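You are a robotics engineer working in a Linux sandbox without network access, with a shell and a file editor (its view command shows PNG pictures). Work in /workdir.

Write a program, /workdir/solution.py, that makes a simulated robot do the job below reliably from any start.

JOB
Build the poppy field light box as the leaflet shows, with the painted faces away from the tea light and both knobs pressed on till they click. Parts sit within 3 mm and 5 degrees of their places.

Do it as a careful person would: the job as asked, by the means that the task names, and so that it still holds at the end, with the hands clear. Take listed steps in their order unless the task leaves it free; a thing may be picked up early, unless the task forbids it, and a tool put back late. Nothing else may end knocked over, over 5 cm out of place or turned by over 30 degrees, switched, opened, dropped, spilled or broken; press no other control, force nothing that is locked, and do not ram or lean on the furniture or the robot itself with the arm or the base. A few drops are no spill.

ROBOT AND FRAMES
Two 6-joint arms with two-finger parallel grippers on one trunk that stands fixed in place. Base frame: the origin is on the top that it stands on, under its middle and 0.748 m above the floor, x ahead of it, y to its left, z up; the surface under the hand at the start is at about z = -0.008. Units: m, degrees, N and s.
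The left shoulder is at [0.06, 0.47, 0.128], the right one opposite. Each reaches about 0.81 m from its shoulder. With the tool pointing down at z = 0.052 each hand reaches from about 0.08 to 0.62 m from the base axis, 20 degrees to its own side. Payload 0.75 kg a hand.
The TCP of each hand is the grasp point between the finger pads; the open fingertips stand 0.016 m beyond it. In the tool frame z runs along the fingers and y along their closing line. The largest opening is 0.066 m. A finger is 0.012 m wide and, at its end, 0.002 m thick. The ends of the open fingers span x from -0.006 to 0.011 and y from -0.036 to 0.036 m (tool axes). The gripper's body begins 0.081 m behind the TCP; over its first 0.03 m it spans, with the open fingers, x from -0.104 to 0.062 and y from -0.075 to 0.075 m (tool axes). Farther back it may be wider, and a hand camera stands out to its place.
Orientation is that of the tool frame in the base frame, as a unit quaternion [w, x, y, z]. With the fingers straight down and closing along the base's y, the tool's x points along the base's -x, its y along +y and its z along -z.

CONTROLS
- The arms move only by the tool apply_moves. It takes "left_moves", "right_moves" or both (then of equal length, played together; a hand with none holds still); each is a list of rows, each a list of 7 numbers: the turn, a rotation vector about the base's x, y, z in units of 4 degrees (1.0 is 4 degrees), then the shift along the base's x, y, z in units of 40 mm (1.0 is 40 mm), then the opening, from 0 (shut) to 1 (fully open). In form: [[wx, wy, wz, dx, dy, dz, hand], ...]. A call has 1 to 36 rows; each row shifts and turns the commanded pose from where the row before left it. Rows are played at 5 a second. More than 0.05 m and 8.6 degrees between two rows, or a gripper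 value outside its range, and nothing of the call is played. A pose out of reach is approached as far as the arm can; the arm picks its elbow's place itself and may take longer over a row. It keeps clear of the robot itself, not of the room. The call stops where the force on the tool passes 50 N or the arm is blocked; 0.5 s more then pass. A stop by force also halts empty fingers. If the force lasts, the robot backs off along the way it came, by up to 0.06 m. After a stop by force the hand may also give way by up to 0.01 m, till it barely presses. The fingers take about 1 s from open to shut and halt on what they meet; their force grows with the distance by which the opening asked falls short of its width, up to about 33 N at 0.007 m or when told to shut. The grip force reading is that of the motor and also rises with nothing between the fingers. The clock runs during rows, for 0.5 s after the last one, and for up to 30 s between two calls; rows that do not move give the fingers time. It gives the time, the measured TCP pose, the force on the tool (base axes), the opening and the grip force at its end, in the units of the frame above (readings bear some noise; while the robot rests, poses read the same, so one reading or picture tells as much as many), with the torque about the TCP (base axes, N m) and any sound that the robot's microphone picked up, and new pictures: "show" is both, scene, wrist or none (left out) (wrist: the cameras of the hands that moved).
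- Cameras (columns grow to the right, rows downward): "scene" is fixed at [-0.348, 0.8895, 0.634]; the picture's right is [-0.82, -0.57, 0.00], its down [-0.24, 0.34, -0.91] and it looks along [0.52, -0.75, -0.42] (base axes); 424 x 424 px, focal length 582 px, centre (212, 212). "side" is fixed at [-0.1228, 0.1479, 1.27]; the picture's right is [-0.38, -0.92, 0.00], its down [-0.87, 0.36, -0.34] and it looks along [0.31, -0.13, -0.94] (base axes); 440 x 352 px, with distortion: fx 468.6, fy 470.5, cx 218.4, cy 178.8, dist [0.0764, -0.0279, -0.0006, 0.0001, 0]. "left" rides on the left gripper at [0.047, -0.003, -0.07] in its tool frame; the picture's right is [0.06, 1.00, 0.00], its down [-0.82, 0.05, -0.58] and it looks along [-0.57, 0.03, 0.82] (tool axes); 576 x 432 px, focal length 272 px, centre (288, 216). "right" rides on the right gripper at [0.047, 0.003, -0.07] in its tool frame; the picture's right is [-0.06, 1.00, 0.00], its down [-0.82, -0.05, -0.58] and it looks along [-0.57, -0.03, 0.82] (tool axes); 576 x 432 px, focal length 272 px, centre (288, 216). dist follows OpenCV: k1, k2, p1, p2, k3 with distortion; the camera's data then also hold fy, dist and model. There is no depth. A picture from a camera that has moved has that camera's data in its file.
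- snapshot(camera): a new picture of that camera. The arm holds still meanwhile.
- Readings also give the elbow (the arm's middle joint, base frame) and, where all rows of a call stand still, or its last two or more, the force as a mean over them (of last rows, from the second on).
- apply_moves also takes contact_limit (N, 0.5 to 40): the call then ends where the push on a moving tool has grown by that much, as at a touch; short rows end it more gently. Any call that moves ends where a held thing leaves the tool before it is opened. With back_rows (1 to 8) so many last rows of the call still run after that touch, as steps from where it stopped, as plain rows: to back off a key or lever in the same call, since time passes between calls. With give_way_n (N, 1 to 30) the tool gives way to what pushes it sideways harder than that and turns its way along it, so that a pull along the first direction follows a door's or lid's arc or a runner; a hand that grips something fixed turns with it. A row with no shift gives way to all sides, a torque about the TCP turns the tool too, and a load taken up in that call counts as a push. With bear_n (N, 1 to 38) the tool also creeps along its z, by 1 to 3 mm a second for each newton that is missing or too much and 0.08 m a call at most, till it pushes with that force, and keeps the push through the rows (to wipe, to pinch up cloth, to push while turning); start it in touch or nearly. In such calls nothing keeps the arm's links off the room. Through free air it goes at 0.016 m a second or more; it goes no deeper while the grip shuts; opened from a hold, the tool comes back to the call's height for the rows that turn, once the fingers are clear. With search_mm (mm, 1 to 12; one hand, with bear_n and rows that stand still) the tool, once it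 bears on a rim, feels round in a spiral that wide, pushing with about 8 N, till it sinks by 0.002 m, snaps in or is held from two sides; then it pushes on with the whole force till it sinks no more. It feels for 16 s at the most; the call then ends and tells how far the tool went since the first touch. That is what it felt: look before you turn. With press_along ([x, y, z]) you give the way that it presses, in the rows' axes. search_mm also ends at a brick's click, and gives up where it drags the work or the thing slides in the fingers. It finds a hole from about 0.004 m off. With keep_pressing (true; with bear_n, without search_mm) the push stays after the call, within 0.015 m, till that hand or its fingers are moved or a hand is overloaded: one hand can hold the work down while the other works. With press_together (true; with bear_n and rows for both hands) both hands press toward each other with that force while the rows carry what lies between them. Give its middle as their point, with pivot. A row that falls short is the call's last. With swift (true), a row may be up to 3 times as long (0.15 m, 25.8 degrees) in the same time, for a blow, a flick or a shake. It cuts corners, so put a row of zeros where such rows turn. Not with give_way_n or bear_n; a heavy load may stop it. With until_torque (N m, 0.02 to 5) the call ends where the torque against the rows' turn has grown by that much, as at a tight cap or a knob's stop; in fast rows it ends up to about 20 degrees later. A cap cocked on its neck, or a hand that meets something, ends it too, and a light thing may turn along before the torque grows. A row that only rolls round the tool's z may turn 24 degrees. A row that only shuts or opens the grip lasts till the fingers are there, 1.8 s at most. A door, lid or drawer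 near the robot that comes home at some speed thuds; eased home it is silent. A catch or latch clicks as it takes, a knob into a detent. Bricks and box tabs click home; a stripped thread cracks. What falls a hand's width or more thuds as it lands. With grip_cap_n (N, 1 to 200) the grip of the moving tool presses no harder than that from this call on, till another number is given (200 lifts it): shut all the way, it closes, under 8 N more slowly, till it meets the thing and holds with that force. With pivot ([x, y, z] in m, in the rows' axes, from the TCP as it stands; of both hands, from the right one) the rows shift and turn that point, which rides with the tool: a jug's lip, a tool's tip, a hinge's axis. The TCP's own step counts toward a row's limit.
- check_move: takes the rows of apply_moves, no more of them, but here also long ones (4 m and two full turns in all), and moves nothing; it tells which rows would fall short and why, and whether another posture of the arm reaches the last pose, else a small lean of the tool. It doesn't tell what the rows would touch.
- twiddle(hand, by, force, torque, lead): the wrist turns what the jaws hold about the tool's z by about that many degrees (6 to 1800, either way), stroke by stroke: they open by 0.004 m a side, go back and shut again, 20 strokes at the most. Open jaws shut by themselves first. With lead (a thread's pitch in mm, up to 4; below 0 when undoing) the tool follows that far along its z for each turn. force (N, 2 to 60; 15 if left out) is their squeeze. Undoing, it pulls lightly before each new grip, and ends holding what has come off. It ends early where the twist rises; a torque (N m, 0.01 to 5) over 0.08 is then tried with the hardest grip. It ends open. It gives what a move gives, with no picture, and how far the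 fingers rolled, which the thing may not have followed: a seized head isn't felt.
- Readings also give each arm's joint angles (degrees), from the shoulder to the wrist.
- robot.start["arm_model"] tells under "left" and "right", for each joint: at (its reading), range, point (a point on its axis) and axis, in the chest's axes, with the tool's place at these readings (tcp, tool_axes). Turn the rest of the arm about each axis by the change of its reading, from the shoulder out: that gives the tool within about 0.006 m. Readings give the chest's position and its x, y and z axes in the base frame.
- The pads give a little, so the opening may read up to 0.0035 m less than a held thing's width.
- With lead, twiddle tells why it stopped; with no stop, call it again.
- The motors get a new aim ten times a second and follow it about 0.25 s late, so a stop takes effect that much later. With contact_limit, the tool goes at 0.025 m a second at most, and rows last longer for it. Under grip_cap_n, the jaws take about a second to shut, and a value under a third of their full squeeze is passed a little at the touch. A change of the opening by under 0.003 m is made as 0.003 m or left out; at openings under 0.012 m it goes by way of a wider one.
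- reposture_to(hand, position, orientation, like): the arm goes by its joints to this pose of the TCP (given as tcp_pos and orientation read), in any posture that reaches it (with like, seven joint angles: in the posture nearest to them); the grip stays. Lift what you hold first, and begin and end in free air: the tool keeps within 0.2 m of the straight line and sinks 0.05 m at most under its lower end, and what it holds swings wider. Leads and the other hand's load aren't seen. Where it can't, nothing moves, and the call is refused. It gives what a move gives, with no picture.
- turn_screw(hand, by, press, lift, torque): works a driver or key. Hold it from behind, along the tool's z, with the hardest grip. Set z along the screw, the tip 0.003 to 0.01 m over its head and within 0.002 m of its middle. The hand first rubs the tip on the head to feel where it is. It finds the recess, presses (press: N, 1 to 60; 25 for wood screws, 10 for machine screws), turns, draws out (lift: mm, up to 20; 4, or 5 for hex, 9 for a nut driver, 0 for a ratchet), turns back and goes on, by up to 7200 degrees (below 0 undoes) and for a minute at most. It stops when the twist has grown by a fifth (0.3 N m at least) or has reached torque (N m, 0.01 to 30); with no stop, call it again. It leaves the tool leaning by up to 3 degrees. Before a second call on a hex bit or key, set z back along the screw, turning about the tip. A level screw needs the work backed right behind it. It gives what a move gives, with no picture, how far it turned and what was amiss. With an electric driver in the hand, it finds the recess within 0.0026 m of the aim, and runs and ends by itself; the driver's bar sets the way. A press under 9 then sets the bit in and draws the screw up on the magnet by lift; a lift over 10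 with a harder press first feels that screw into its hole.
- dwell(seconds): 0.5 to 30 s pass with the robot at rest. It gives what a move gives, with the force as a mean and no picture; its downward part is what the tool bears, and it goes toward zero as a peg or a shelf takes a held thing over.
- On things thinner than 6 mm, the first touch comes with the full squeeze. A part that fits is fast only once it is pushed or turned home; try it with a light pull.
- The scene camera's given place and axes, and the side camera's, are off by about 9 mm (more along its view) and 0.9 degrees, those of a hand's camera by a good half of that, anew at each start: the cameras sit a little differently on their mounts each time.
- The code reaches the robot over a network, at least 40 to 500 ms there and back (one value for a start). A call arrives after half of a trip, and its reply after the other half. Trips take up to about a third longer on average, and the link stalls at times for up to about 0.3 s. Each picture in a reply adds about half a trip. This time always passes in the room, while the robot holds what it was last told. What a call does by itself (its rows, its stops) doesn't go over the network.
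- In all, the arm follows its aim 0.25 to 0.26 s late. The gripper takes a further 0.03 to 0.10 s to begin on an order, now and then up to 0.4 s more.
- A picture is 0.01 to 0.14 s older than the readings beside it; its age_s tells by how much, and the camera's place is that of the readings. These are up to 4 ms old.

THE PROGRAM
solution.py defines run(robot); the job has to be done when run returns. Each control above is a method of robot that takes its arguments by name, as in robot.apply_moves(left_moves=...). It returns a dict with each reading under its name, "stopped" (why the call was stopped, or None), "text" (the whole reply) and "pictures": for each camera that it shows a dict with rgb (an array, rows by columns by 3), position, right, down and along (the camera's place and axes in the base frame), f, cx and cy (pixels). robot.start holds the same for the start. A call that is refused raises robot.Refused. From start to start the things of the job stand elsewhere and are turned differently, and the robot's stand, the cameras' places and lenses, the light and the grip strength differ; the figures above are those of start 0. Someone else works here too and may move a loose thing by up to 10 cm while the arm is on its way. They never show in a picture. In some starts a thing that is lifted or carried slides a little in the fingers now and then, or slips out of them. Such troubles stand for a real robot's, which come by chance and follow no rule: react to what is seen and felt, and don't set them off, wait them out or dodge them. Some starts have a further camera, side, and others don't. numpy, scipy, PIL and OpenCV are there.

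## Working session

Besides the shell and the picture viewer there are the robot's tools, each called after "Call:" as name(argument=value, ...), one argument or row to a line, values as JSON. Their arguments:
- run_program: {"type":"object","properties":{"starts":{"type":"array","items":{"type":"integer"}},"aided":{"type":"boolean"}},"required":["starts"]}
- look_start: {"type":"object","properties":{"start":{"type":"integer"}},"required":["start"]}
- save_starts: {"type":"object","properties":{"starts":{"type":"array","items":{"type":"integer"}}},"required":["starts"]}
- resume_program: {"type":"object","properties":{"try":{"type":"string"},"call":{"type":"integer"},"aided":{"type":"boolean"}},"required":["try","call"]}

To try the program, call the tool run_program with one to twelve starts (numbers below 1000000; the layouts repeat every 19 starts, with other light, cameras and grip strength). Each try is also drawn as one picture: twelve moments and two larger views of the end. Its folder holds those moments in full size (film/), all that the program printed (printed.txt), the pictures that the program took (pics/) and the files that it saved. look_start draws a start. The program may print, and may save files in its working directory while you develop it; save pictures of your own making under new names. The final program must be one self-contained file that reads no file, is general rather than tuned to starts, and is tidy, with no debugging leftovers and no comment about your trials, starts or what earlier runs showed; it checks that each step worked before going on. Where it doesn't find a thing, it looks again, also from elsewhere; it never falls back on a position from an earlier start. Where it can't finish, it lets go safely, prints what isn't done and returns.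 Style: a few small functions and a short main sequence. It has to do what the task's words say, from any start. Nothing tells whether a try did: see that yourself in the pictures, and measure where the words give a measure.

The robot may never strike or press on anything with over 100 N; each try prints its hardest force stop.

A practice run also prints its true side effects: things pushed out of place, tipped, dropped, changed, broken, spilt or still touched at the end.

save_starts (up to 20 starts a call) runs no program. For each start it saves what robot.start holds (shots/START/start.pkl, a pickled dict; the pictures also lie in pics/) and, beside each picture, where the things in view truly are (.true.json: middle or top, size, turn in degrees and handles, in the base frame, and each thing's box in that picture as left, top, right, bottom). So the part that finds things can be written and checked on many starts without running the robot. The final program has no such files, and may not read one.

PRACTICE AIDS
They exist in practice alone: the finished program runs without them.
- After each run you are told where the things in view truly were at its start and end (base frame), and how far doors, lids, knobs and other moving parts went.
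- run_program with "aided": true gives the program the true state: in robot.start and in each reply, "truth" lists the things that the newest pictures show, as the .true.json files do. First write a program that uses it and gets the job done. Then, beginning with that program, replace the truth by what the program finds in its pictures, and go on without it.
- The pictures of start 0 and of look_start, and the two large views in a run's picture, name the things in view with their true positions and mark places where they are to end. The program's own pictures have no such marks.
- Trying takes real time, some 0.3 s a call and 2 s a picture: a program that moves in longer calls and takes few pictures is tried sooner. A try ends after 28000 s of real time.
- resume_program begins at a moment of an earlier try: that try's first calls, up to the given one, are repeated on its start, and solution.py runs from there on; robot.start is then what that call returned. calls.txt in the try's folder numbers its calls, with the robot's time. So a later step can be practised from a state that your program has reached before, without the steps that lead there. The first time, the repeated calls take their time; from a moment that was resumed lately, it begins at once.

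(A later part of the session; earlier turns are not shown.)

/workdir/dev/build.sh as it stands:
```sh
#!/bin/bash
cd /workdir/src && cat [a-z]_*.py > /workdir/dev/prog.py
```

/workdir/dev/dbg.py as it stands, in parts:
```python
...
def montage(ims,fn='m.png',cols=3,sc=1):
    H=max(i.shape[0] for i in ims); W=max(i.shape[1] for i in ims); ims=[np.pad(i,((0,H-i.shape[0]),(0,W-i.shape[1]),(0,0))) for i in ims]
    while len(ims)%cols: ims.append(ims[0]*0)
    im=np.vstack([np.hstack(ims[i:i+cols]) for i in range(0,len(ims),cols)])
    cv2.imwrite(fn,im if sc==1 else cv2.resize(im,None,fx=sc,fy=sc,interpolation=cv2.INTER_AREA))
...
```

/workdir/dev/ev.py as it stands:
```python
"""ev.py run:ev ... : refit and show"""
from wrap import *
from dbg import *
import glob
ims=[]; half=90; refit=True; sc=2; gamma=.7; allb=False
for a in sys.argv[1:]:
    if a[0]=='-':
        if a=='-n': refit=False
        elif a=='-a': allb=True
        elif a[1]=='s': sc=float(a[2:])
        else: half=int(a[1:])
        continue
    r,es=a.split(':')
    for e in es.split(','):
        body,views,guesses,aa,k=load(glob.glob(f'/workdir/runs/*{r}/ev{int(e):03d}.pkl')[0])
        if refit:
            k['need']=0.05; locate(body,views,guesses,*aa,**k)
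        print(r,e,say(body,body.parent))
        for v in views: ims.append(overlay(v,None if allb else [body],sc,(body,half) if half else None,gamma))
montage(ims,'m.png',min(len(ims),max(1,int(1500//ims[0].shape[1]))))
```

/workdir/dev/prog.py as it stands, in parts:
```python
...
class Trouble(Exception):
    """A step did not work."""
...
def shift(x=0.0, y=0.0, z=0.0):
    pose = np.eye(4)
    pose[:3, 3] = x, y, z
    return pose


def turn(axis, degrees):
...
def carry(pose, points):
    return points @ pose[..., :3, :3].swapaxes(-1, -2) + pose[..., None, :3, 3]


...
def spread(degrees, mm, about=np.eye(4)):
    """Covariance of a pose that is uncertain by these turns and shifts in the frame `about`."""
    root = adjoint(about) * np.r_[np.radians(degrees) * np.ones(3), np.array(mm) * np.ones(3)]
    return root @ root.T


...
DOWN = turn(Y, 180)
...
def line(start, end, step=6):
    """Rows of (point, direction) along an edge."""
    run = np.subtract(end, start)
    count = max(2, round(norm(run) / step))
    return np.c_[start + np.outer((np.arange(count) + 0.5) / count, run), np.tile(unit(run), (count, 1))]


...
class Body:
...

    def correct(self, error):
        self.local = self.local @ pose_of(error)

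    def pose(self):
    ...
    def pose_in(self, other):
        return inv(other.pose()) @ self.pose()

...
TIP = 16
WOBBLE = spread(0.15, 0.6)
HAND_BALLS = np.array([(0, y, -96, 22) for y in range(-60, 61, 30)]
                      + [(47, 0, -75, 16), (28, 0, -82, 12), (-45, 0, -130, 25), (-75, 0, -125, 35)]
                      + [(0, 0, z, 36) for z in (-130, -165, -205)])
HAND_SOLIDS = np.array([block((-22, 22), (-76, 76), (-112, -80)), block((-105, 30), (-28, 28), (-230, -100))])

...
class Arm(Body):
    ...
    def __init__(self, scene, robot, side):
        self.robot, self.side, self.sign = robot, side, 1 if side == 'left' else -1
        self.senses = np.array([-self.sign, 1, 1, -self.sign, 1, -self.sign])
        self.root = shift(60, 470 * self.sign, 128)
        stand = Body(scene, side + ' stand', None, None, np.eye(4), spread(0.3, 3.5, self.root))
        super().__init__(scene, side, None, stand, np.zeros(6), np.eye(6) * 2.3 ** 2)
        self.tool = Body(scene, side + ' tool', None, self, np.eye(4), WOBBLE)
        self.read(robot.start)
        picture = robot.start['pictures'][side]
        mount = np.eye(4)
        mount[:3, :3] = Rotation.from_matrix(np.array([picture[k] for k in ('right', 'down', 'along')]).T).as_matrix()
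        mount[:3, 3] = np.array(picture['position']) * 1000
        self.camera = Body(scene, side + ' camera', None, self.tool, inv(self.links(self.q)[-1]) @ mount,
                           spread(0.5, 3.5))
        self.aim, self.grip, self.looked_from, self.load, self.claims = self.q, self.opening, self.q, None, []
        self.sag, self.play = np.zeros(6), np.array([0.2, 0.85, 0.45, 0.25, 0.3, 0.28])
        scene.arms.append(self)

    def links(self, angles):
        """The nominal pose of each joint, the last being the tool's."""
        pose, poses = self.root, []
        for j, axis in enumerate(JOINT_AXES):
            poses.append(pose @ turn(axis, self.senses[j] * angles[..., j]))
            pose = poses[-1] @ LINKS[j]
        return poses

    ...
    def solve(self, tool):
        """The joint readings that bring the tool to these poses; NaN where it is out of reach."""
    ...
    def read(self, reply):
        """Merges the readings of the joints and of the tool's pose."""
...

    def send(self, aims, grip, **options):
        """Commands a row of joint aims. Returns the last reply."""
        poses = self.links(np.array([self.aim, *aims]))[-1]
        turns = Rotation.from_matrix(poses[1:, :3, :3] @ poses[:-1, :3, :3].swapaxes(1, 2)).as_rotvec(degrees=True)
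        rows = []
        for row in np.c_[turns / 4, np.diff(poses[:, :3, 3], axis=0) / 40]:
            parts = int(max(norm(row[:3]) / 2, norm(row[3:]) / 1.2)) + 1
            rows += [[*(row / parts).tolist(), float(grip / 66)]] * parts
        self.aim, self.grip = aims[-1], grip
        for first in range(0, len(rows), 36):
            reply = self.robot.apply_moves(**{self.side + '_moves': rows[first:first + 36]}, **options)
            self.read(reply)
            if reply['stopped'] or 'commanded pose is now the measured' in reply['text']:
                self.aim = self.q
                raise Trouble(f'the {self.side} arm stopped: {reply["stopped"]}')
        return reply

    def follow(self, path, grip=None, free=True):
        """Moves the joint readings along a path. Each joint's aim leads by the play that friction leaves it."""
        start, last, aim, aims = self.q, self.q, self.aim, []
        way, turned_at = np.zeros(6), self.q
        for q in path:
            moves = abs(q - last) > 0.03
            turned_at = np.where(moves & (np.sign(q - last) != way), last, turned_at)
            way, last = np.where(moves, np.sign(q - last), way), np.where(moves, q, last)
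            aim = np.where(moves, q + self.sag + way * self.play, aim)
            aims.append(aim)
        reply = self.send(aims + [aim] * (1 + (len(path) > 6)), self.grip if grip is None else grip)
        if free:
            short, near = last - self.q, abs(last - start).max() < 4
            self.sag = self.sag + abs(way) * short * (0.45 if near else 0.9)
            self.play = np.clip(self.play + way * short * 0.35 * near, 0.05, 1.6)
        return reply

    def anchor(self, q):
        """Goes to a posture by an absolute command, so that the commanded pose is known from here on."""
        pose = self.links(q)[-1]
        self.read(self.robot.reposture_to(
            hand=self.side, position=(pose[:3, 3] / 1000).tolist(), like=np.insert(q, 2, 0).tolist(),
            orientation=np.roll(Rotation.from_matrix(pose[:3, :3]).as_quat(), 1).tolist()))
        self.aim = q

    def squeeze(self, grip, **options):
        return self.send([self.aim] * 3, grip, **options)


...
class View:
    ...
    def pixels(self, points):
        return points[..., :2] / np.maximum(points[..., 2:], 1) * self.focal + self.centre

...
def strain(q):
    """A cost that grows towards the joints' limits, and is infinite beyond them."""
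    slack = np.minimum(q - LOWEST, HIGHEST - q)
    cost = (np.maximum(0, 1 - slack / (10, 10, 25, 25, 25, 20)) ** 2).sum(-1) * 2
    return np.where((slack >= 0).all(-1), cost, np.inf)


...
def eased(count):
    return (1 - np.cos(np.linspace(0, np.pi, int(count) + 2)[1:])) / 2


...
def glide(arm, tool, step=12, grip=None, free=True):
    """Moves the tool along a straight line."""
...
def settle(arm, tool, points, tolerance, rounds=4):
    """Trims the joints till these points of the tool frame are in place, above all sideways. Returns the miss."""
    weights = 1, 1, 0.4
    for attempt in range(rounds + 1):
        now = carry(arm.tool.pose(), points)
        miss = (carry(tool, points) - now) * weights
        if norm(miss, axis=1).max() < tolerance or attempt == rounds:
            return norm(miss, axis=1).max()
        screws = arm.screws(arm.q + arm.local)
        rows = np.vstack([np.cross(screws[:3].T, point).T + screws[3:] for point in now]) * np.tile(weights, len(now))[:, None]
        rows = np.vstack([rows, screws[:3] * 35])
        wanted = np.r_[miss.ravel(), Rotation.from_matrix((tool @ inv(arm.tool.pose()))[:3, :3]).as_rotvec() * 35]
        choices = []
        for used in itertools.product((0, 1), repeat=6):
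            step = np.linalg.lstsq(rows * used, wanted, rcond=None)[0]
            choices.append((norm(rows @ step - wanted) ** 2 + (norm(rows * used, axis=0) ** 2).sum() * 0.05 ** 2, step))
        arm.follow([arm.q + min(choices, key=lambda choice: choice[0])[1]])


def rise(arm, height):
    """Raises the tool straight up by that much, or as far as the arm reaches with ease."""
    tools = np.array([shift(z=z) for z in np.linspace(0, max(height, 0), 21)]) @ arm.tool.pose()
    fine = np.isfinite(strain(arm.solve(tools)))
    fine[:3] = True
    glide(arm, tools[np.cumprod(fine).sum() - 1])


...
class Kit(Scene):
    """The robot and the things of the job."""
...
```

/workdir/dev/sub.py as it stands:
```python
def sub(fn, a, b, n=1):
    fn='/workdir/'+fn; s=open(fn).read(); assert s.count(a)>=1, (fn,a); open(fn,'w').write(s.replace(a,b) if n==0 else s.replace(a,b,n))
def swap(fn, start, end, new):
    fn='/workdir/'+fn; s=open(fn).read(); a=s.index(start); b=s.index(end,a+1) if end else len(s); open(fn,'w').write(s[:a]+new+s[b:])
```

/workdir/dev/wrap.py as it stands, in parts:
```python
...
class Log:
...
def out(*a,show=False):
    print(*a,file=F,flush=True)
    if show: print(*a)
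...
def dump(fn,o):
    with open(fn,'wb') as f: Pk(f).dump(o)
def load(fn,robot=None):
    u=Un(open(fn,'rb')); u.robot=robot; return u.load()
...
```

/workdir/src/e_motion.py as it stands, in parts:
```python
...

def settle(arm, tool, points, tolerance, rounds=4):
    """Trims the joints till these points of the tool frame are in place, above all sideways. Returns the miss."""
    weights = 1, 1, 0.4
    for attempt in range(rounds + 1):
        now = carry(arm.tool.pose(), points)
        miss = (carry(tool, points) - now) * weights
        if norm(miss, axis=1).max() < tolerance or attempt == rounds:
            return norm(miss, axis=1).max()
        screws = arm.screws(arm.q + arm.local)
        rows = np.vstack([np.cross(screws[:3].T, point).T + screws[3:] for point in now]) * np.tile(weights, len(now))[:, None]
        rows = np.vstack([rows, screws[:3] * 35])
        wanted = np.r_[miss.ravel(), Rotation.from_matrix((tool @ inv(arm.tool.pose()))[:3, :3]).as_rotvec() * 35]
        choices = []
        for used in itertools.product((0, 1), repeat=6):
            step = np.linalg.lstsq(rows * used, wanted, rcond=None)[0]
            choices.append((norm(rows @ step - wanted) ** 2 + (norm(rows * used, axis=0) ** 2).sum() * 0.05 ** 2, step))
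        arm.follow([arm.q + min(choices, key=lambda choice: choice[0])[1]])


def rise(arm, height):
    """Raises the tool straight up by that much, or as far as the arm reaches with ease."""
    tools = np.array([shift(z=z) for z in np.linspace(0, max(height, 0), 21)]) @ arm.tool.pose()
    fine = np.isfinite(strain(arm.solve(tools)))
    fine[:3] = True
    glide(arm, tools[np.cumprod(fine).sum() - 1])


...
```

View /workdir/dev/m.png

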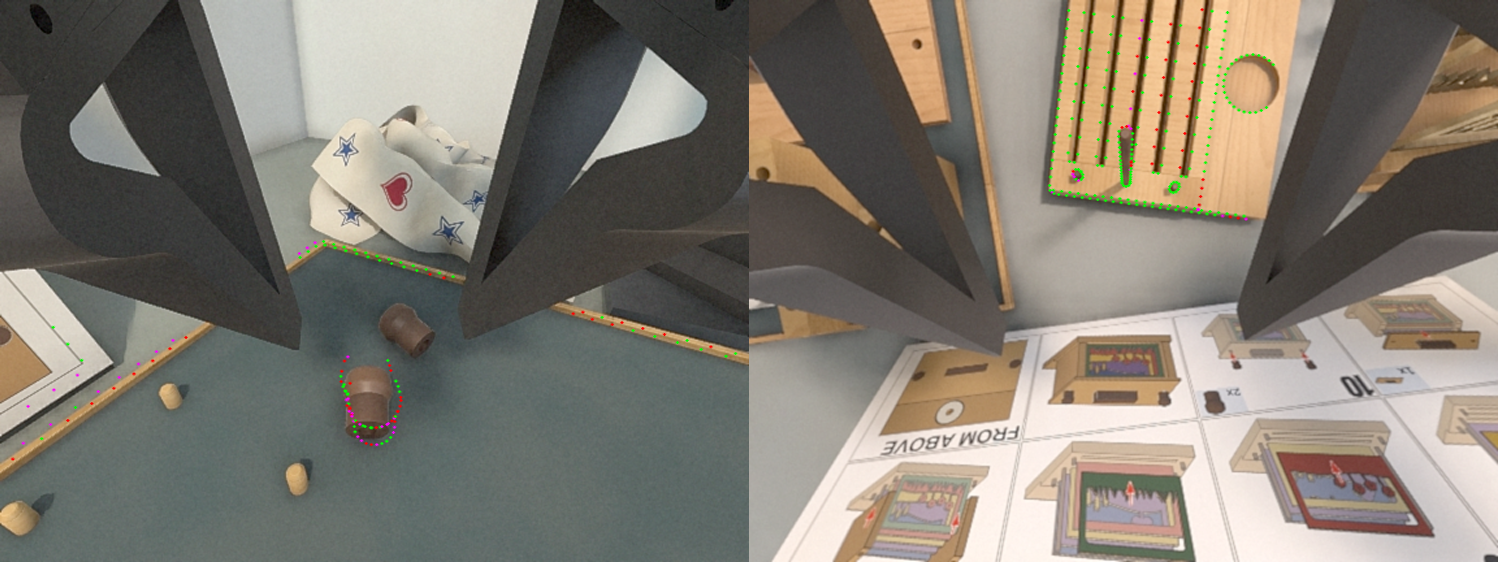

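```bash
cd /workdir; for r in 0 4 5 7; do grep -h " knob \| tea light \| G[0-9]* .* \(side\|roof\)" runs/012_start$r/dev.txt | grep "ev" | sed 's/yaw//; s/  */ /g' | cut -c1-110 | head -14; echo; done; cd dev; OMP_NUM_THREADS=1 python ev.py -70 -a -s2.6 012_start4:33,34,162 012_start0:33,34 012_start7:34,35 012_start5:46
```

```text
 ev028 c39 r G36 ok roof [ 223.5 -216.7 6. ] 91.8 tilt 0.0 match 0.96 on table n [172] 2.8s
 ev029 c39 r G36 ok side wall [ 358.5 -182.3 6. ] 1.9 tilt 0.0 match 0.95 on table n [133] 2.6s
 ev030 c39 r G36 ok side wall [ 356.2 -130.7 6. ] 1.7 tilt 0.0 match 0.97 on table n [107] 2.8s
 ev031 c39 r G4 ok tea light [ 386.3 -267.1 6. ] 1.8 tilt 0.0 match 0.96 on table n [72] 0.2s
 ev032 c39 r G52 ok knob [ 327.2 -295.7 6. ] -0.8 tilt 0.0 match 0.92 on table n [50] 1.9s
 ev033 c39 r G52 ok knob [ 349.2 -205.9 14. ] -84.1 tilt 83.2 match 0.70 on table n [52] 1.9s
 ev034 c42 r ok tea light [ 386.5 -267.3 6. ] 1.4 tilt 0.0 match 0.95 on table n [75] 0.1s
 ev036 c54 l ok tea light [ 1.6 0. 27.2] -40.3 tilt 171.7 match 0.85 on right tool n [65] 0.0s
 ev038 c57 l+r ok tea light [ 3. -0. 28.2] -40.5 tilt 169.6 match 0.85 on right tool n [52, 61] 0.1s
 ev040 c64 l ok tea light [ 2.4 -0. 28.7] -40.4 tilt 169.9 match 0.86 on right tool n [31] 0.0s
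 ev042 c68 l ok tea light [-0.2 53.7 7.9] -60.0 tilt 1.0 match 0.99 on base n [61] 0.0s
 ev097 c265 r G36 ok side wall [ 352.2 -167.2 6. ] 0.2 tilt 0.0 match 0.98 on table n [116] 3.0s

 ev029 c36 r G54 ok roof [ 168.3 -234.9 6. ] 86.2 tilt 0.0 match 0.92 on table n [202] 4.2s
 ev030 c36 r G54 ok side wall [ 309. -162. 6.] -3.7 tilt 0.0 match 0.94 on table n [102] 4.4s
 ev031 c36 r G54 ok side wall [ 305.3 -214. 6. ] 176.0 tilt 0.0 match 0.96 on table n [133] 4.3s
 ev032 c36 r G6 ok tea light [ 338.1 -286.7 6. ] 0.3 tilt 0.0 match 0.96 on table n [75] 0.3s
 ev033 c36 r G78 ok knob [ 259.9 -257. 6. ] -1.2 tilt 0.0 match 0.58 on table n [48] 2.9s
 ev034 c36 r G78 ok knob [ 254.8 -246.6 6. ] 0.4 tilt 0.0 match 0.66 on table n [40] 2.8s
 ev035 c39 r ok tea light [ 338.7 -286.2 6. ] 2.3 tilt 0.0 match 0.92 on table n [74] 0.1s
 ev037 c50 l ok tea light [-0.6 -0.1 24.2] -180.0 tilt 179.0 match 0.87 on right tool n [53] 0.0s
 ev039 c53 l+r ok tea light [-0.3 0.2 24.3] -180.0 tilt 179.5 match 0.80 on right tool n [43, 71] 0.1s
 ev041 c60 l ok tea light [-0.4 0.2 24.3] -180.0 tilt 178.3 match 0.80 on right tool n [28] 0.0s
 ev043 c64 l ok tea light [ 0. 53.7 8.2] -80.0 tilt 0.8 match 0.91 on base n [58] 0.0s
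 ev160 c466 r BAD knob [ 260.2 -256.5 6. ] -1.2 tilt 0.0 match 0.37 on table n [11] 0.2s
 ev162 c468 r G52 ok knob [ 317.7 -413. 6. ] -1.4 tilt 0.0 match 0.62 on table n [50] 2.1s
 ev163 c468 r G1 ok knob [ 319.2 -420. 0. ] -1.6 tilt 0.0 match 0.61 on table n [50] 0.0s

 ev041 c43 r G54 ok roof [ 230.8 -233.1 6. ] 89.0 tilt 0.0 match 0.90 on table n [214] 4.3s
 ev042 c43 r G54 ok side wall [ 367.2 -205.5 6. ] -0.9 tilt 0.0 match 0.77 on table n [117] 3.9s
 ev043 c43 r G54 BAD side wall [0. 0. 0.] 0.0 tilt 0.0 match 0.51 on None n [108] 4.0s
 ev044 c43 r G6 ok tea light [ 391.4 -291.1 6. ] 0.5 tilt 0.0 match 0.97 on table n [77] 0.3s
 ev045 c43 r G78 ok knob [ 332.4 -263.7 6. ] 1.3 tilt 0.0 match 0.77 on table n [50] 2.0s
 ev046 c43 r G78 BAD knob [0. 0. 0.] 0.0 tilt 0.0 match 0.54 on None n [79] 2.0s
 ev049 c46 r G54 ok side wall [ 386.9 -197.3 6. ] -0.9 tilt 0.0 match 0.89 on table n [66] 4.3s
 ev050 c46 r G78 BAD knob [0. 0. 0.] 0.0 tilt 0.0 match 0.09 on None n [0] 2.5s
 ev054 c48 r G78 ok knob [ 345. -253.2 6. ] 0.0 tilt 0.0 match 0.85 on table n [40] 2.4s
 ev055 c51 r BAD tea light [ 391.9 -292.1 6. ] 0.5 tilt 0.0 match 0.05 on table n [73] 0.2s
 ev057 c53 r G4 ok tea light [ 408.2 -282.8 6. ] 1.4 tilt 0.0 match 1.00 on table n [72] 0.2s
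 ev058 c55 r ok tea light [ 400.9 -279.8 6. ] 1.4 tilt 0.0 match 0.93 on table n [75] 0.1s
 ev059 c67 r ok tea light [ 400.2 -271.7 6. ] -0.1 tilt 0.0 match 0.92 on table n [74] 0.1s
 ev061 c80 l ok tea light [-1.2 -1.1 27.2] -120.0 tilt 178.5 match 0.81 on right tool n [56] 0.0s

 ev029 c38 r G36 ok roof [ 194.7 -219.5 6. ] 92.8 tilt 0.0 match 0.84 on table n [153] 2.9s
 ev030 c38 r G36 ok side wall [ 329.2 -182.9 6. ] 2.6 tilt 0.0 match 0.90 on table n [133] 3.0s
 ev031 c38 r G36 ok side wall [ 326.4 -131.2 6. ] 2.8 tilt 0.0 match 0.86 on table n [132] 3.0s
 ev032 c38 r G4 ok tea light [ 349.7 -284.1 6. ] 0.2 tilt 0.0 match 0.95 on table n [75] 0.2s
 ev033 c38 r G52 ok knob [ 302.1 -298.7 6. ] -2.4 tilt 0.0 match 0.61 on table n [48] 2.0s
 ev034 c38 r G52 ok knob [ 266.1 -230.4 14. ] 5.1 tilt 83.2 match 0.66 on table n [54] 2.0s
 ev035 c41 r ok tea light [ 349.1 -284.7 6. ] 1.0 tilt 0.0 match 0.91 on table n [76] 0.1s
 ev037 c53 l ok tea light [ 4.3 -0.3 23.9] -20.9 tilt 160.5 match 0.87 on right tool n [45] 0.0s
 ev039 c57 l+r ok tea light [ 4.2 -0.2 23.8] -21.0 tilt 160.5 match 0.82 on right tool n [43, 70] 0.1s
 ev041 c64 l ok tea light [ 4.5 -0.2 24. ] -21.1 tilt 159.4 match 0.90 on right tool n [30] 0.0s
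 ev043 c68 l ok tea light [ 0.4 53.5 8.5] -60.0 tilt 0.6 match 0.95 on base n [56] 0.0s
 ev158 c457 r ok knob [ 299. -297.9 6. ] -2.4 tilt 0.0 match 0.84 on table n [49] 0.1s
 ev160 c466 l ok knob [-0. -0. 25.7] 120.0 tilt 179.4 match 0.94 on right tool n [20] 0.0s
 ev162 c470 l+r ok knob [ 0.1 -0.1 26.3] 120.0 tilt 179.8 match 0.69 on right tool n [13, 42] 0.2s
Traceback (most recent call last):
  File "/workdir/dev/ev.py", line 17, in <module>
    k['need']=0.05; locate(body,views,guesses,*aa,**k)
                    ~~~~~~^^^^^^^^^^^^^^^^^^^^^^^^^^^^
TypeError: locate() got multiple values for argument 'need'
```

View /workdir/dev/m.png

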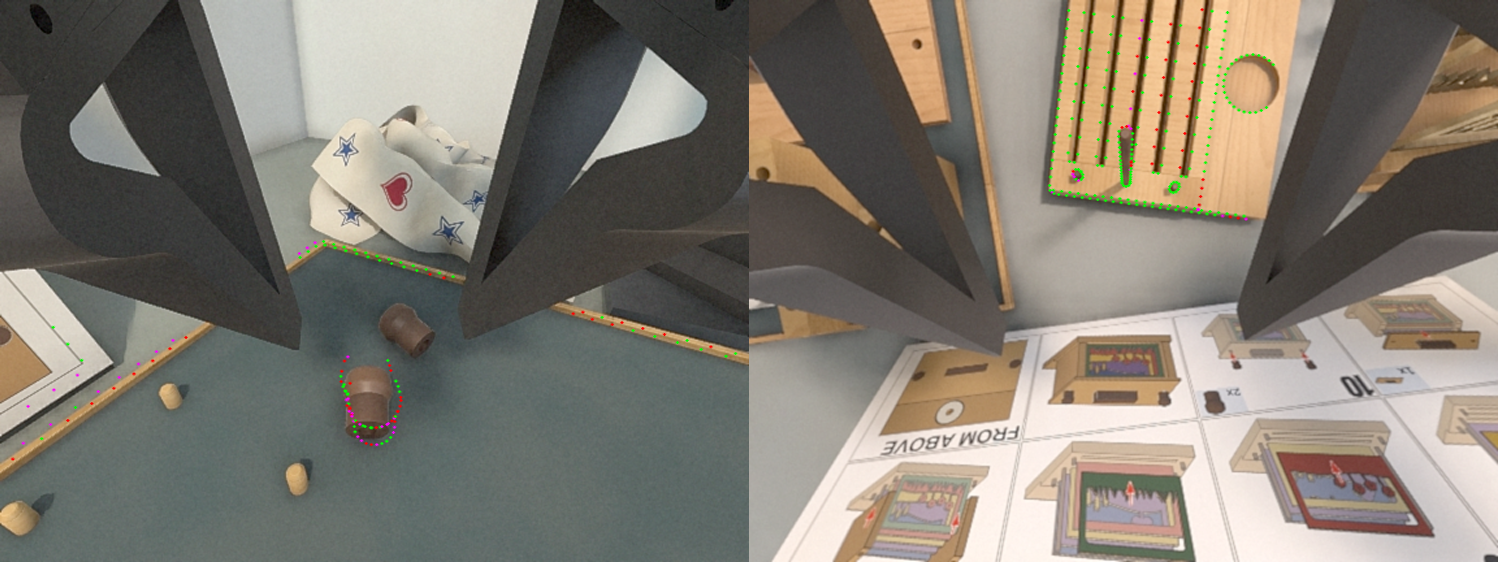

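```bash
cd /workdir/dev; sed -i "s/k\['need'\]=0.05; locate(body,views,guesses,\*aa,\*\*k)/locate(body,views,guesses,0.05)/" ev.py; OMP_NUM_THREADS=1 python ev.py -60 -s3.1 012_start4:33,34,162 012_start0:32,33 012_start7:33,34 012_start5:45
```

```text
012_start4 33 knob [ 254.5 -237.6   14. ] yaw -68.8 tilt 83.2 match 0.61
012_start4 34 knob [ 255.2 -246.5    6. ] yaw 0.4 tilt 0.0 match 0.66
012_start4 162 knob [ 265.6 -252.9    6. ] yaw -0.6 tilt 0.0 match 0.62
012_start0 32 knob [ 327.2 -295.7    6. ] yaw 0.3 tilt 0.0 match 0.91
012_start0 33 knob [ 349.5 -206.2   14. ] yaw -86.0 tilt 83.2 match 0.75
012_start7 33 knob [ 302.2 -298.6    6. ] yaw -1.4 tilt 0.0 match 0.59
012_start7 34 knob [ 266.1 -230.4   14. ] yaw 5.1 tilt 83.2 match 0.66
012_start5 45 knob [ 332.4 -263.7    6. ] yaw 1.4 tilt 0.0 match 0.75
```

View /workdir/dev/m.png

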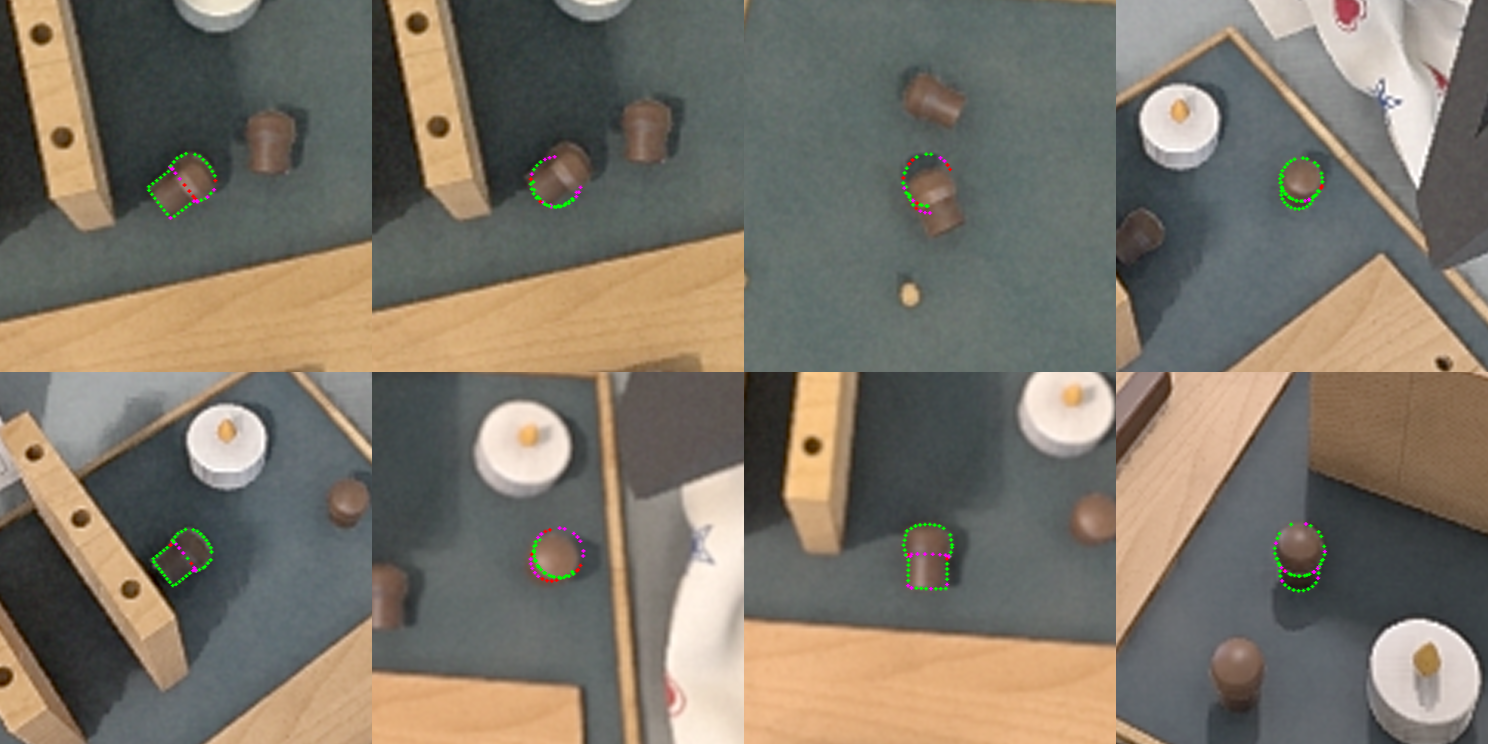

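```bash
cd /workdir/dev; cat > t5.py <<'E'
from wrap import *
from dbg import *
import glob
ims=[]
for r,e in (('012_start4',162),('012_start7',158),('012_start4',160)):
    body,views,guesses,aa,k=load(f'/workdir/runs/{r}/ev{e:03d}.pkl'); v=views[0]; kit=body.scene
    xs,ys=np.meshgrid(np.arange(-125,125,.5),np.arange(140,-140,-.5))
    P=np.stack([xs,ys,0*xs+8],-1).reshape(-1,3); u=v.pixels(carry(kit.tray.pose_in(v.camera),P)).reshape(*xs.shape,2).astype(np.float32)
    im=cv2.remap(v.rgb,u,None,cv2.INTER_LINEAR).astype(np.uint8)[:,:,::-1].copy()
    for x in range(-100,101,50): cv2.line(im,((x+125)*2,0),((x+125)*2,560),(0,255,255))
    for y in range(-100,101,50): cv2.line(im,(0,(140-y)*2),(500,(140-y)*2),(0,255,255))
    ims.append(im); print(v.camera.pose_in(kit.tray)[:3,3])
montage(ims,'m.png',3)
E
OMP_NUM_THREADS=1 python t5.py
```

```text
[-102.25   14.02  352.42]
[ 40.75  20.84 155.61]
[-65.93 -21.86 131.32]
```

View /workdir/dev/m.png

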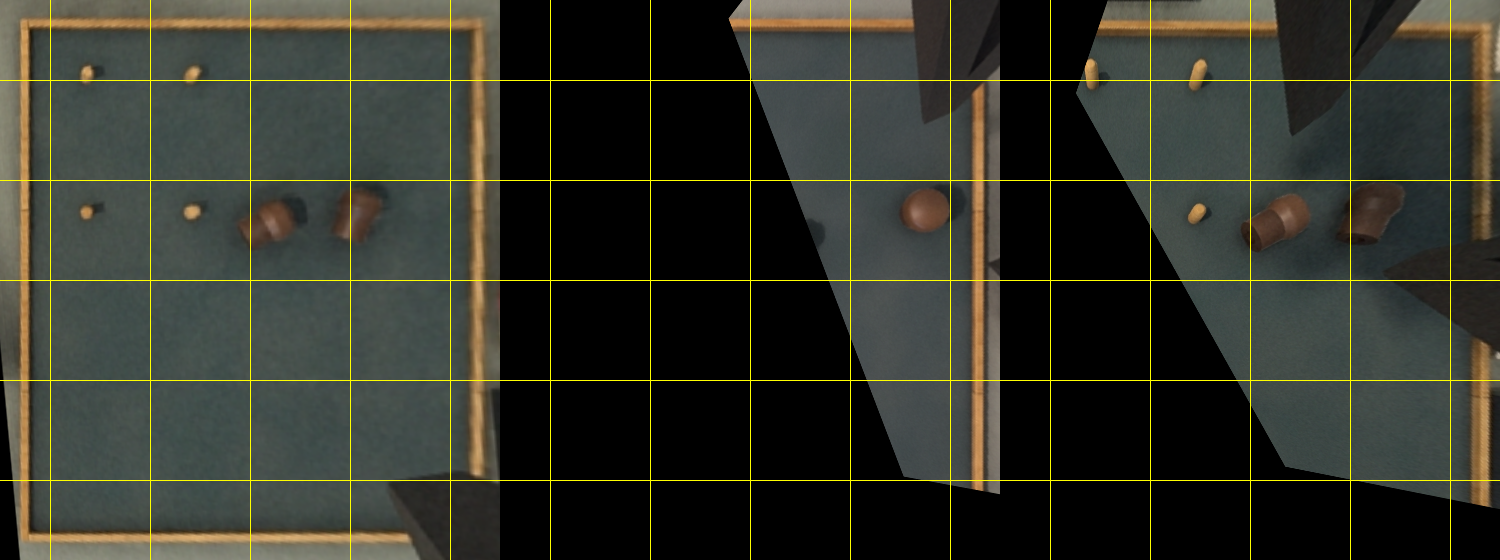

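```bash
cd /workdir; rm -rf src_v2; cp -r src src_v2
cd dev; python - <<'E'
from sub import *
sub('src/c_arm.py',"""WOBBLE = spread(0.15, 0.6)
""","""WOBBLE = spread(0.15, 0.6)
SAG = np.array([0, 0.16, 0.1, 0.3, 0.2, 0])
GIVE = np.array([0.2, 0.22, 0.19, 0.35, 0.35, 0.35])
JITTER = np.array([0.05, 0.08, 0.15, 0.08, 0.11, 0.1])
""")
sub('src/c_arm.py',"""        self.sag, self.play = np.zeros(6), np.array([0.2, 0.85, 0.45, 0.25, 0.3, 0.28])
""","""        self.drift = np.zeros(6)
""")
sub('src/c_arm.py',"""    def correct(self, error):
        self.local = self.local + error
""","""    def levers(self, angles, point):
        \"\"\"The torque on each joint (N m) for one newton that presses down on a point.\"\"\"
        screws = self.screws(angles)
        return -np.degrees(np.cross(screws[:3].T, point[:3])[:, 2] + screws[5]) / 1000

    def softness(self, angles):
        \"\"\"How far each joint's aim has to lead against the arm's weight, and how much more against friction.\"\"\"
        poses = self.links(angles)
        load = sum(-weight * self.levers(angles, poses[joint] @ centre) * (np.arange(6) <= joint)
                   for joint, weight, centre in ((1, 8, (30, 0, 150, 1)), (2, 7, (0, 0, 150, 1)),
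                                                 (5, 10, (-20, 0, -120, 1))))
        return SAG * load + self.drift, np.maximum(0.17, 0.1 + 0.085 * abs(load))

    def correct(self, error):
        self.local = self.local + error
""")
swap('src/c_arm.py',"    def send(","    def squeeze(",'''    def send(self, aims, grip, **options):
        """Commands a row of joint aims. Returns the text of the replies."""
        poses = self.links(np.array([self.aim, *aims]))[-1]
        turns = Rotation.from_matrix(poses[1:, :3, :3] @ poses[:-1, :3, :3].swapaxes(1, 2)).as_rotvec(degrees=True)
        rows, text = [], ''
        for row in np.c_[turns / 4, np.diff(poses[:, :3, 3], axis=0) / 40]:
            parts = int(max(norm(row[:3]) / 2, norm(row[3:]) / 1.2)) + 1
            rows += [[*(row / parts).tolist(), float(grip / 66)]] * parts
        self.aim, self.grip = aims[-1], grip
        for first in range(0, len(rows), 36):
            reply = self.robot.apply_moves(**{self.side + '_moves': rows[first:first + 36]}, **options)
            self.read(reply)
            text += reply['text']
            if reply['stopped'] or 'commanded pose is now the measured' in text:
                self.aim, self.drift = self.q, np.zeros(6)
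                raise Trouble(f'the {self.side} arm stopped: {reply["stopped"]}')
        return text

    def follow(self, path, grip=None, free=True):
        """Moves the joint readings along a path. In free air, what they fall short corrects later aims."""
        last, way, aims = self.q, np.zeros(6), []
        for q in path:
            moves = abs(q - last) > 0.04
            way, last = np.where(moves, np.sign(q - last), way), np.where(moves, q, last)
            sag, play = self.softness(last)
            aims.append(last + sag + way * play)
        text = self.send(aims + aims[-1:] * (1 + (len(path) > 6)), self.grip if grip is None else grip)
        if free:
            self.drift = self.drift + 0.5 * (last - self.q).clip(-1, 1)
        return text

    def anchor(self, q):
        """Goes to a posture by an absolute command, so that the commanded pose is known from here on."""
        pose = self.links(q)[-1]
        try:
            self.read(self.robot.reposture_to(
                hand=self.side, position=(pose[:3, 3] / 1000).tolist(), like=np.insert(q, 2, 0).tolist(),
                orientation=np.roll(Rotation.from_matrix(pose[:3, :3]).as_quat(), 1).tolist()))
        except self.robot.Refused as refusal:
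            raise Trouble(f'the {self.side} arm cannot go there: {refusal}') from refusal
        self.aim, self.drift = q, np.zeros(6)

''')
sub('src/e_motion.py',"(norm(rows * used, axis=0) ** 2).sum() * 0.05 ** 2, step))","(norm(rows * used * JITTER, axis=0) ** 2).sum() / 2, step))")
E
./build.sh; cat > exp1.py <<'E'
import sys; sys.path.insert(0,'/workdir/dev')
import wrap, pickle
from prog import *
def run(robot):
    R=wrap.Log(robot); wrap.F=open('dev.txt','w')
    kit=Kit(R); out=[]; rng=np.random.default_rng(int(robot.start['left_tcp_pos'][0]*1e4))
    for arm in kit.arms: arm.anchor(arm.solve(shift(280,300*arm.sign,270)@turn(Z,-35*arm.sign)@DOWN))
    for arm in kit.arms:
        for i in range(14):
            while True:
                tool=shift(rng.uniform(150,330),arm.sign*rng.uniform(-40,120),rng.uniform(215,235))@turn(Z,rng.uniform(-90,90))@turn(Y,rng.uniform(-25,25))@DOWN
                if strain(arm.solve(tool))<1 and strain(arm.solve(shift(z=45)@tool))<1.5: break
            pts=np.array([(-52,0,90.),(52,0,90)]) if i%2 else np.array([(0,0,25.)])
            def miss(t):
                m=carry(arm.tool.pose(),pts)-carry(t,pts); return norm(m[:,:2],axis=1).max(),m[:,2].mean()
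            goal=arm.solve(shift(z=45)@tool); n=int(abs(goal-arm.q).max()/3.5)+3
            arm.follow(arm.q+np.outer(eased(n),goal-arm.q)); a=miss(shift(z=45)@tool)
            glide(arm,shift(z=2)@tool,8); b=miss(shift(z=2)@tool); n0=R.n
            settle(arm,shift(z=2)@tool,pts,1.2); n1=R.n
            tool=shift(*rng.normal(0,.5,3))@tool
            glide(arm,tool,8); c=miss(tool); n2=R.n
            settle(arm,tool,pts,.5); d=miss(tool); n3=R.n
            glide(arm,shift(z=-4)@tool,3.5); e=miss(shift(z=-4)@tool)
            glide(arm,shift(z=-11)@tool,3.5,free=False); f=miss(shift(z=-11)@tool)
            out.append((*a,*b,n1-n0,*c,n3-n2,*d,*e,*f,*arm.drift)); rise(arm,50)
        goal=arm.solve(shift(280,300*arm.sign,270)@turn(Z,-35*arm.sign)@DOWN); arm.follow(arm.q+np.outer(eased(25),goal-arm.q))
    pickle.dump(out,open('exp.pkl','wb'))
E
```

```text
(no output)
```

Call:
run_program(
  starts=[0],
)

```text
start 0: the program ran to its end; ended at 465 s after 248 calls; force stops 0; side effects: none; picture: runs/015_start0/film.png
truly, at the start (base frame, m): grooved base middle [0.262, 0.016, 0.055], turned -85.0 degrees; green grass panel middle [0.294, 0.231, 0.048], turned -85.0 degrees; red poppy panel middle [0.186, 0.221, 0.048], turned -85.0 degrees; yellow wheat panel middle [0.33, 0.234, 0.048], turned -85.0 degrees; purple hill panel middle [0.258, 0.227, 0.048], turned -85.0 degrees; blue sky panel middle [0.222, 0.224, 0.048], turned -85.0 degrees; side wall middle [0.358, -0.13, 0.042], turned -88.0 degrees; side wall middle [0.36, -0.182, 0.042], turned -88.0 degrees; case roof middle [0.225, -0.217, 0.01], turned -88.0 degrees; electric tea light middle [0.389, -0.266, 0.016], turned -88.0 degrees; dark wooden knob middle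 [0.353, -0.217, 0.007], turned 97.0 degrees; dark wooden knob middle [0.33, -0.295, 0.01], turned -88.0 degrees; light box leaflet middle [0.532, 0.031, 0.124], turned -89.0 degrees; cut-out board middle [0.258, 0.227, 0.001], turned -85.0 degrees; case parts board middle [0.293, -0.215, 0.0], turned -88.0 degrees; yellow t-shirt middle [0.343, 0.463, 0.014], its own corners (two of the hem, then the upper outer ends) [[0.317, 0.414, -0.007], [0.285, 0.474, -0.007], [0.312, 0.51, -0.007], [0.414, 0.387, -0.007]], the middle of its top edge [0.334, 0.491, 0.022], 29% lying open
truly, at the end (base frame, m): grooved base middle [0.262, 0.016, 0.055], turned -85.0 degrees; green grass panel middle [0.294, 0.231, 0.048], turned -85.0 degrees; red poppy panel middle [0.186, 0.221, 0.048], turned -85.0 degrees; yellow wheat panel middle [0.33, 0.234, 0.048], turned -85.0 degrees; purple hill panel middle [0.258, 0.227, 0.048], turned -85.0 degrees; blue sky panel middle [0.222, 0.224, 0.048], turned -85.0 degrees; side wall middle [0.358, -0.13, 0.042], turned -88.0 degrees; side wall middle [0.36, -0.182, 0.042], turned -88.0 degrees; case roof middle [0.225, -0.217, 0.01], turned -88.0 degrees; electric tea light middle [0.389, -0.266, 0.016], turned -88.0 degrees; dark wooden knob middle [0.353, -0.217, 0.007], turned 97.0 degrees; dark wooden knob middle [0.33, -0.295, 0.01], turned -88.0 degrees; cut-out board middle [0.258, 0.227, 0.001], turned -85.0 degrees; case parts board middle [0.293, -0.215, 0.0], turned -88.0 degrees; napkin middle [0.397, -0.422, 0.019], its own corners [[0.41, -0.343, -0.006], [0.497, -0.468, -0.001], [0.366, -0.526, -0.008], [0.265, -0.382, -0.008]], 31% lying open; yellow t-shirt middle [0.343, 0.463, 0.014], its own corners (two of the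 hem, then the upper outer ends) [[0.317, 0.414, -0.007], [0.285, 0.474, -0.007], [0.312, 0.51, -0.007], [0.414, 0.387, -0.007]], the middle of its top edge [0.334, 0.491, 0.022], 29% lying open
```

```bash
cd /workdir/dev; cat ../runs/015_start0/dev.txt | head -5; cat > an22.py <<'E'
import pickle,sys,numpy as np
o=np.array(pickle.load(open(sys.argv[1],'rb')))
print('travel | glide n | glide n | settled | down4 | down11 | drift')
for r in o: print(('%.1f/%.1f | %.1f/%.1f %d | %.1f/%.1f %d | %.1f/%.1f | %.1f/%.1f | %.1f/%.1f |'+' %.1f'*6)%tuple(r))
print(np.sqrt((o**2).mean(0)).round(2))
E
python an22.py ../runs/015_start0/exp.pkl
```

```text
travel | glide n | glide n | settled | down4 | down11 | drift
0.7/0.7 | 0.9/0.2 0 | 1.9/-0.9 2 | 0.2/-0.4 | 0.0/0.3 | 0.8/-0.1 | -0.0 -0.2 0.2 0.1 -0.2 -0.0
0.5/1.1 | 0.7/-1.0 0 | 1.0/-0.2 1 | 0.3/-0.9 | 1.7/-0.3 | 1.1/-0.6 | -0.0 -0.1 0.1 0.1 -0.1 -0.1
1.2/1.0 | 0.4/-0.8 0 | 0.9/-0.7 4 | 0.8/-1.0 | 1.4/-1.9 | 0.7/1.1 | -0.0 -0.1 0.0 0.0 -0.0 -0.0
0.4/-0.3 | 0.4/0.7 0 | 1.6/0.3 4 | 0.5/-0.3 | 0.5/1.2 | 0.9/-0.5 | 0.0 -0.1 0.4 0.1 -0.4 0.0
0.4/-2.6 | 0.3/0.3 0 | 0.2/-1.9 1 | 0.2/-0.8 | 0.3/1.0 | 0.3/0.5 | 0.1 -0.1 -0.0 -0.1 0.0 0.0
1.5/1.6 | 1.1/-0.5 0 | 1.8/1.6 4 | 0.2/-0.1 | 1.2/-0.2 | 0.5/-0.8 | 0.1 0.1 0.1 0.0 -0.0 -0.1
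1.0/-2.6 | 0.8/-1.0 0 | 1.0/-0.4 4 | 0.5/0.2 | 1.1/0.5 | 0.6/0.4 | 0.0 -0.1 0.2 0.1 -0.1 0.1
0.5/-1.2 | 0.9/-0.1 0 | 1.2/0.9 4 | 0.8/0.3 | 0.4/0.3 | 0.5/1.2 | 0.2 -0.1 -0.0 -0.1 0.0 0.1
0.3/2.0 | 1.5/-1.0 1 | 1.0/1.0 1 | 0.3/0.7 | 0.7/-0.5 | 1.2/-0.4 | 0.2 0.1 -0.0 -0.0 0.1 0.1
1.1/-1.8 | 1.3/-1.7 2 | 1.6/0.6 2 | 0.4/-0.1 | 1.2/0.2 | 1.3/0.3 | 0.1 -0.0 -0.1 0.2 0.0 0.1
0.2/3.0 | 0.8/-0.7 0 | 0.4/-0.1 0 | 0.4/-0.1 | 0.7/2.1 | 0.4/-0.7 | 0.2 0.0 0.3 0.0 -0.2 0.2
1.6/-2.3 | 0.5/-0.2 0 | 0.3/-0.2 0 | 0.3/-0.2 | 2.2/-4.2 | 1.9/1.8 | 0.2 -0.1 -0.1 -0.0 0.1 0.2
1.3/-1.5 | 1.4/0.9 1 | 1.0/1.5 4 | 0.6/-0.4 | 0.4/0.9 | 0.5/0.2 | 0.2 -0.1 0.3 -0.1 -0.4 0.2
0.9/0.7 | 1.6/-0.5 2 | 0.5/-0.6 1 | 0.4/-0.6 | 1.4/-0.6 | 0.1/0.2 | 0.1 0.1 0.0 -0.0 0.0 0.0
0.6/1.7 | 0.8/0.0 0 | 0.1/-0.3 0 | 0.1/-0.3 | 0.2/-0.1 | 0.6/0.3 | 0.1 -0.1 0.2 -0.3 -0.2 0.1
1.0/-0.2 | 2.0/0.9 1 | 0.7/-0.9 4 | 1.3/-0.5 | 1.4/-1.3 | 1.1/-0.1 | 0.0 0.3 -0.2 -0.0 0.2 -0.0
1.0/-0.9 | 0.5/-0.3 0 | 0.6/-0.3 4 | 0.6/-0.3 | 1.3/-0.5 | 1.6/-0.4 | 0.0 0.0 0.1 0.0 -0.2 0.2
1.0/1.1 | 0.8/-0.4 0 | 0.8/0.1 1 | 0.3/0.1 | 0.2/-0.3 | 0.7/-0.3 | 0.0 0.2 -0.1 0.0 0.1 0.1
0.8/-0.7 | 1.0/0.6 0 | 0.9/-0.4 2 | 0.4/-0.3 | 1.4/-0.5 | 0.3/0.3 | -0.1 0.2 -0.0 0.1 -0.2 0.1
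0.6/0.6 | 2.3/-0.5 1 | 0.7/-3.3 4 | 0.7/-0.1 | 0.5/0.9 | 0.3/1.2 | -0.1 0.3 -0.2 0.1 -0.0 -0.1
1.0/-1.4 | 1.0/-0.8 0 | 0.8/0.3 4 | 0.4/-0.2 | 0.2/-0.4 | 0.6/1.2 | -0.1 0.1 -0.1 0.0 -0.2 -0.0
1.9/0.1 | 1.7/0.3 2 | 0.8/-0.2 4 | 0.7/-0.4 | 2.7/-0.2 | 1.7/1.0 | -0.0 0.1 -0.0 0.2 -0.0 0.0
0.2/-0.3 | 0.7/-2.4 0 | 0.1/-0.3 0 | 0.1/-0.3 | 1.0/0.0 | 0.9/1.1 | -0.1 -0.0 -0.1 0.2 -0.1 0.1
0.8/1.3 | 1.6/0.7 1 | 0.5/0.2 0 | 0.5/0.2 | 0.4/1.1 | 0.5/-0.7 | -0.0 0.2 -0.0 0.2 -0.1 0.1
0.9/-2.1 | 0.5/0.8 0 | 0.5/-0.0 4 | 0.4/1.6 | 0.6/-0.3 | 0.3/-0.1 | 0.0 0.1 -0.0 0.0 -0.1 0.2
0.8/-0.5 | 1.1/0.9 0 | 0.3/-0.2 0 | 0.3/-0.2 | 0.8/-0.0 | 1.0/-0.1 | 0.1 -0.0 0.2 -0.0 -0.2 0.3
0.8/0.7 | 0.8/0.1 0 | 0.5/0.3 0 | 0.5/0.3 | 0.6/-0.6 | 0.6/1.1 | 0.0 0.2 -0.0 0.0 -0.0 -0.0
1.3/0.4 | 0.8/-0.2 0 | 0.6/1.6 4 | 1.1/0.4 | 0.8/-1.6 | 0.4/-0.6 | 0.1 0.0 0.2 0.1 -0.4 0.0
[0.96 1.46 1.12 0.82 0.78 0.93 1.   2.83 0.54 0.51 1.1  1.16 0.88 0.75
 0.11 0.12 0.15 0.1  0.17 0.12]
```

```bash
cd /workdir/dev; python - <<'E'
from sub import *
swap('src/e_motion.py',"def settle(","def rise(",'''def settle(arm, tool, points, tolerance, rounds=5):
    """Backs up and comes down again till these points of the tool frame are in place, above all sideways.

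    Every joint thus arrives the way it will go on, with its play taken up. Returns the miss.
    """
    goal, above = arm.solve(np.array([tool, shift(z=5) @ tool]))
    back = np.where(above > goal, 1, -1) * np.maximum(abs(above - goal), 0.3)
    for attempt in range(rounds + 1):
        miss = norm((carry(tool, points) - carry(arm.tool.pose(), points)) * (1, 1, 0.4), axis=1).max()
        if attempt == rounds or miss < tolerance and (attempt or tolerance > 1):
            return miss
        arm.follow(goal + np.outer([1, 1, 0.5, 0], back))


''')
sub('src/c_arm.py',"""        last, way, aims = self.q, np.zeros(6), []
        for q in path:
            moves = abs(q - last) > 0.04
""","""        last, way, aims = self.q, np.zeros(6), []
        for q in path:
            moves = abs(q - last) > 0.04
""")
sub('dev/exp1.py',"""            settle(arm,shift(z=2)@tool,pts,1.2); n1=R.n
""","""            n1=R.n
""")
sub('dev/exp1.py',"""            glide(arm,tool,8); c=miss(tool); n2=R.n
""","""            c=b; n2=R.n
""")
sub('dev/exp1.py',"settle(arm,tool,pts,.5)","settle(arm,tool,pts,.6)")
E
./build.sh
```

```text
(no output)
```

Call:
run_program(
  starts=[0],
)

```text
start 0: the program ran to its end; ended at 463 s after 211 calls; force stops 0; side effects: none; picture: runs/016_start0/film.png
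truly, at the start (base frame, m): grooved base middle [0.262, 0.016, 0.055], turned -85.0 degrees; green grass panel middle [0.294, 0.231, 0.048], turned -85.0 degrees; red poppy panel middle [0.186, 0.221, 0.048], turned -85.0 degrees; yellow wheat panel middle [0.33, 0.234, 0.048], turned -85.0 degrees; purple hill panel middle [0.258, 0.227, 0.048], turned -85.0 degrees; blue sky panel middle [0.222, 0.224, 0.048], turned -85.0 degrees; side wall middle [0.358, -0.13, 0.042], turned -88.0 degrees; side wall middle [0.36, -0.182, 0.042], turned -88.0 degrees; case roof middle [0.225, -0.217, 0.01], turned -88.0 degrees; electric tea light middle [0.389, -0.266, 0.016], turned -88.0 degrees; dark wooden knob middle [0.353, -0.217, 0.007], turned 97.0 degrees; dark wooden knob middle [0.33, -0.295, 0.01], turned -88.0 degrees; light box leaflet middle [0.532, 0.031, 0.124], turned -89.0 degrees; cut-out board middle [0.258, 0.227, 0.001], turned -85.0 degrees; case parts board middle [0.293, -0.215, 0.0], turned -88.0 degrees; yellow t-shirt middle [0.343, 0.463, 0.014], its own corners (two of the hem, then the upper outer ends) [[0.317, 0.414, -0.007], [0.285, 0.474, -0.007], [0.312, 0.51, -0.007], [0.414, 0.387, -0.007]], the middle of its top edge [0.334, 0.491, 0.022], 29% lying open
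truly, at the end (base frame, m): grooved base middle [0.262, 0.016, 0.055], turned -85.0 degrees; green grass panel middle [0.294, 0.231, 0.048], turned -85.0 degrees; red poppy panel middle [0.186, 0.221, 0.048], turned -85.0 degrees; yellow wheat panel middle [0.33, 0.234, 0.048], turned -85.0 degrees; purple hill panel middle [0.258, 0.227, 0.048], turned -85.0 degrees; blue sky panel middle [0.222, 0.224, 0.048], turned -85.0 degrees; side wall middle [0.358, -0.13, 0.042], turned -88.0 degrees; side wall middle [0.36, -0.182, 0.042], turned -88.0 degrees; case roof middle [0.225, -0.217, 0.01], turned -88.0 degrees; electric tea light middle [0.389, -0.266, 0.016], turned -88.0 degrees; dark wooden knob middle [0.353, -0.217, 0.007], turned 97.0 degrees; dark wooden knob middle [0.33, -0.295, 0.01], turned -88.0 degrees; cut-out board middle [0.258, 0.227, 0.001], turned -85.0 degrees; case parts board middle [0.293, -0.215, 0.0], turned -88.0 degrees; napkin middle [0.397, -0.422, 0.019], its own corners [[0.41, -0.343, -0.006], [0.497, -0.468, -0.001], [0.366, -0.526, -0.008], [0.265, -0.382, -0.008]], 31% lying open; yellow t-shirt middle [0.343, 0.463, 0.014], its own corners (two of the hem, then the upper outer ends) [[0.317, 0.414, -0.007], [0.285, 0.474, -0.007], [0.312, 0.51, -0.007], [0.414, 0.387, -0.007]], the middle of its top edge [0.334, 0.491, 0.022], 29% lying open
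```

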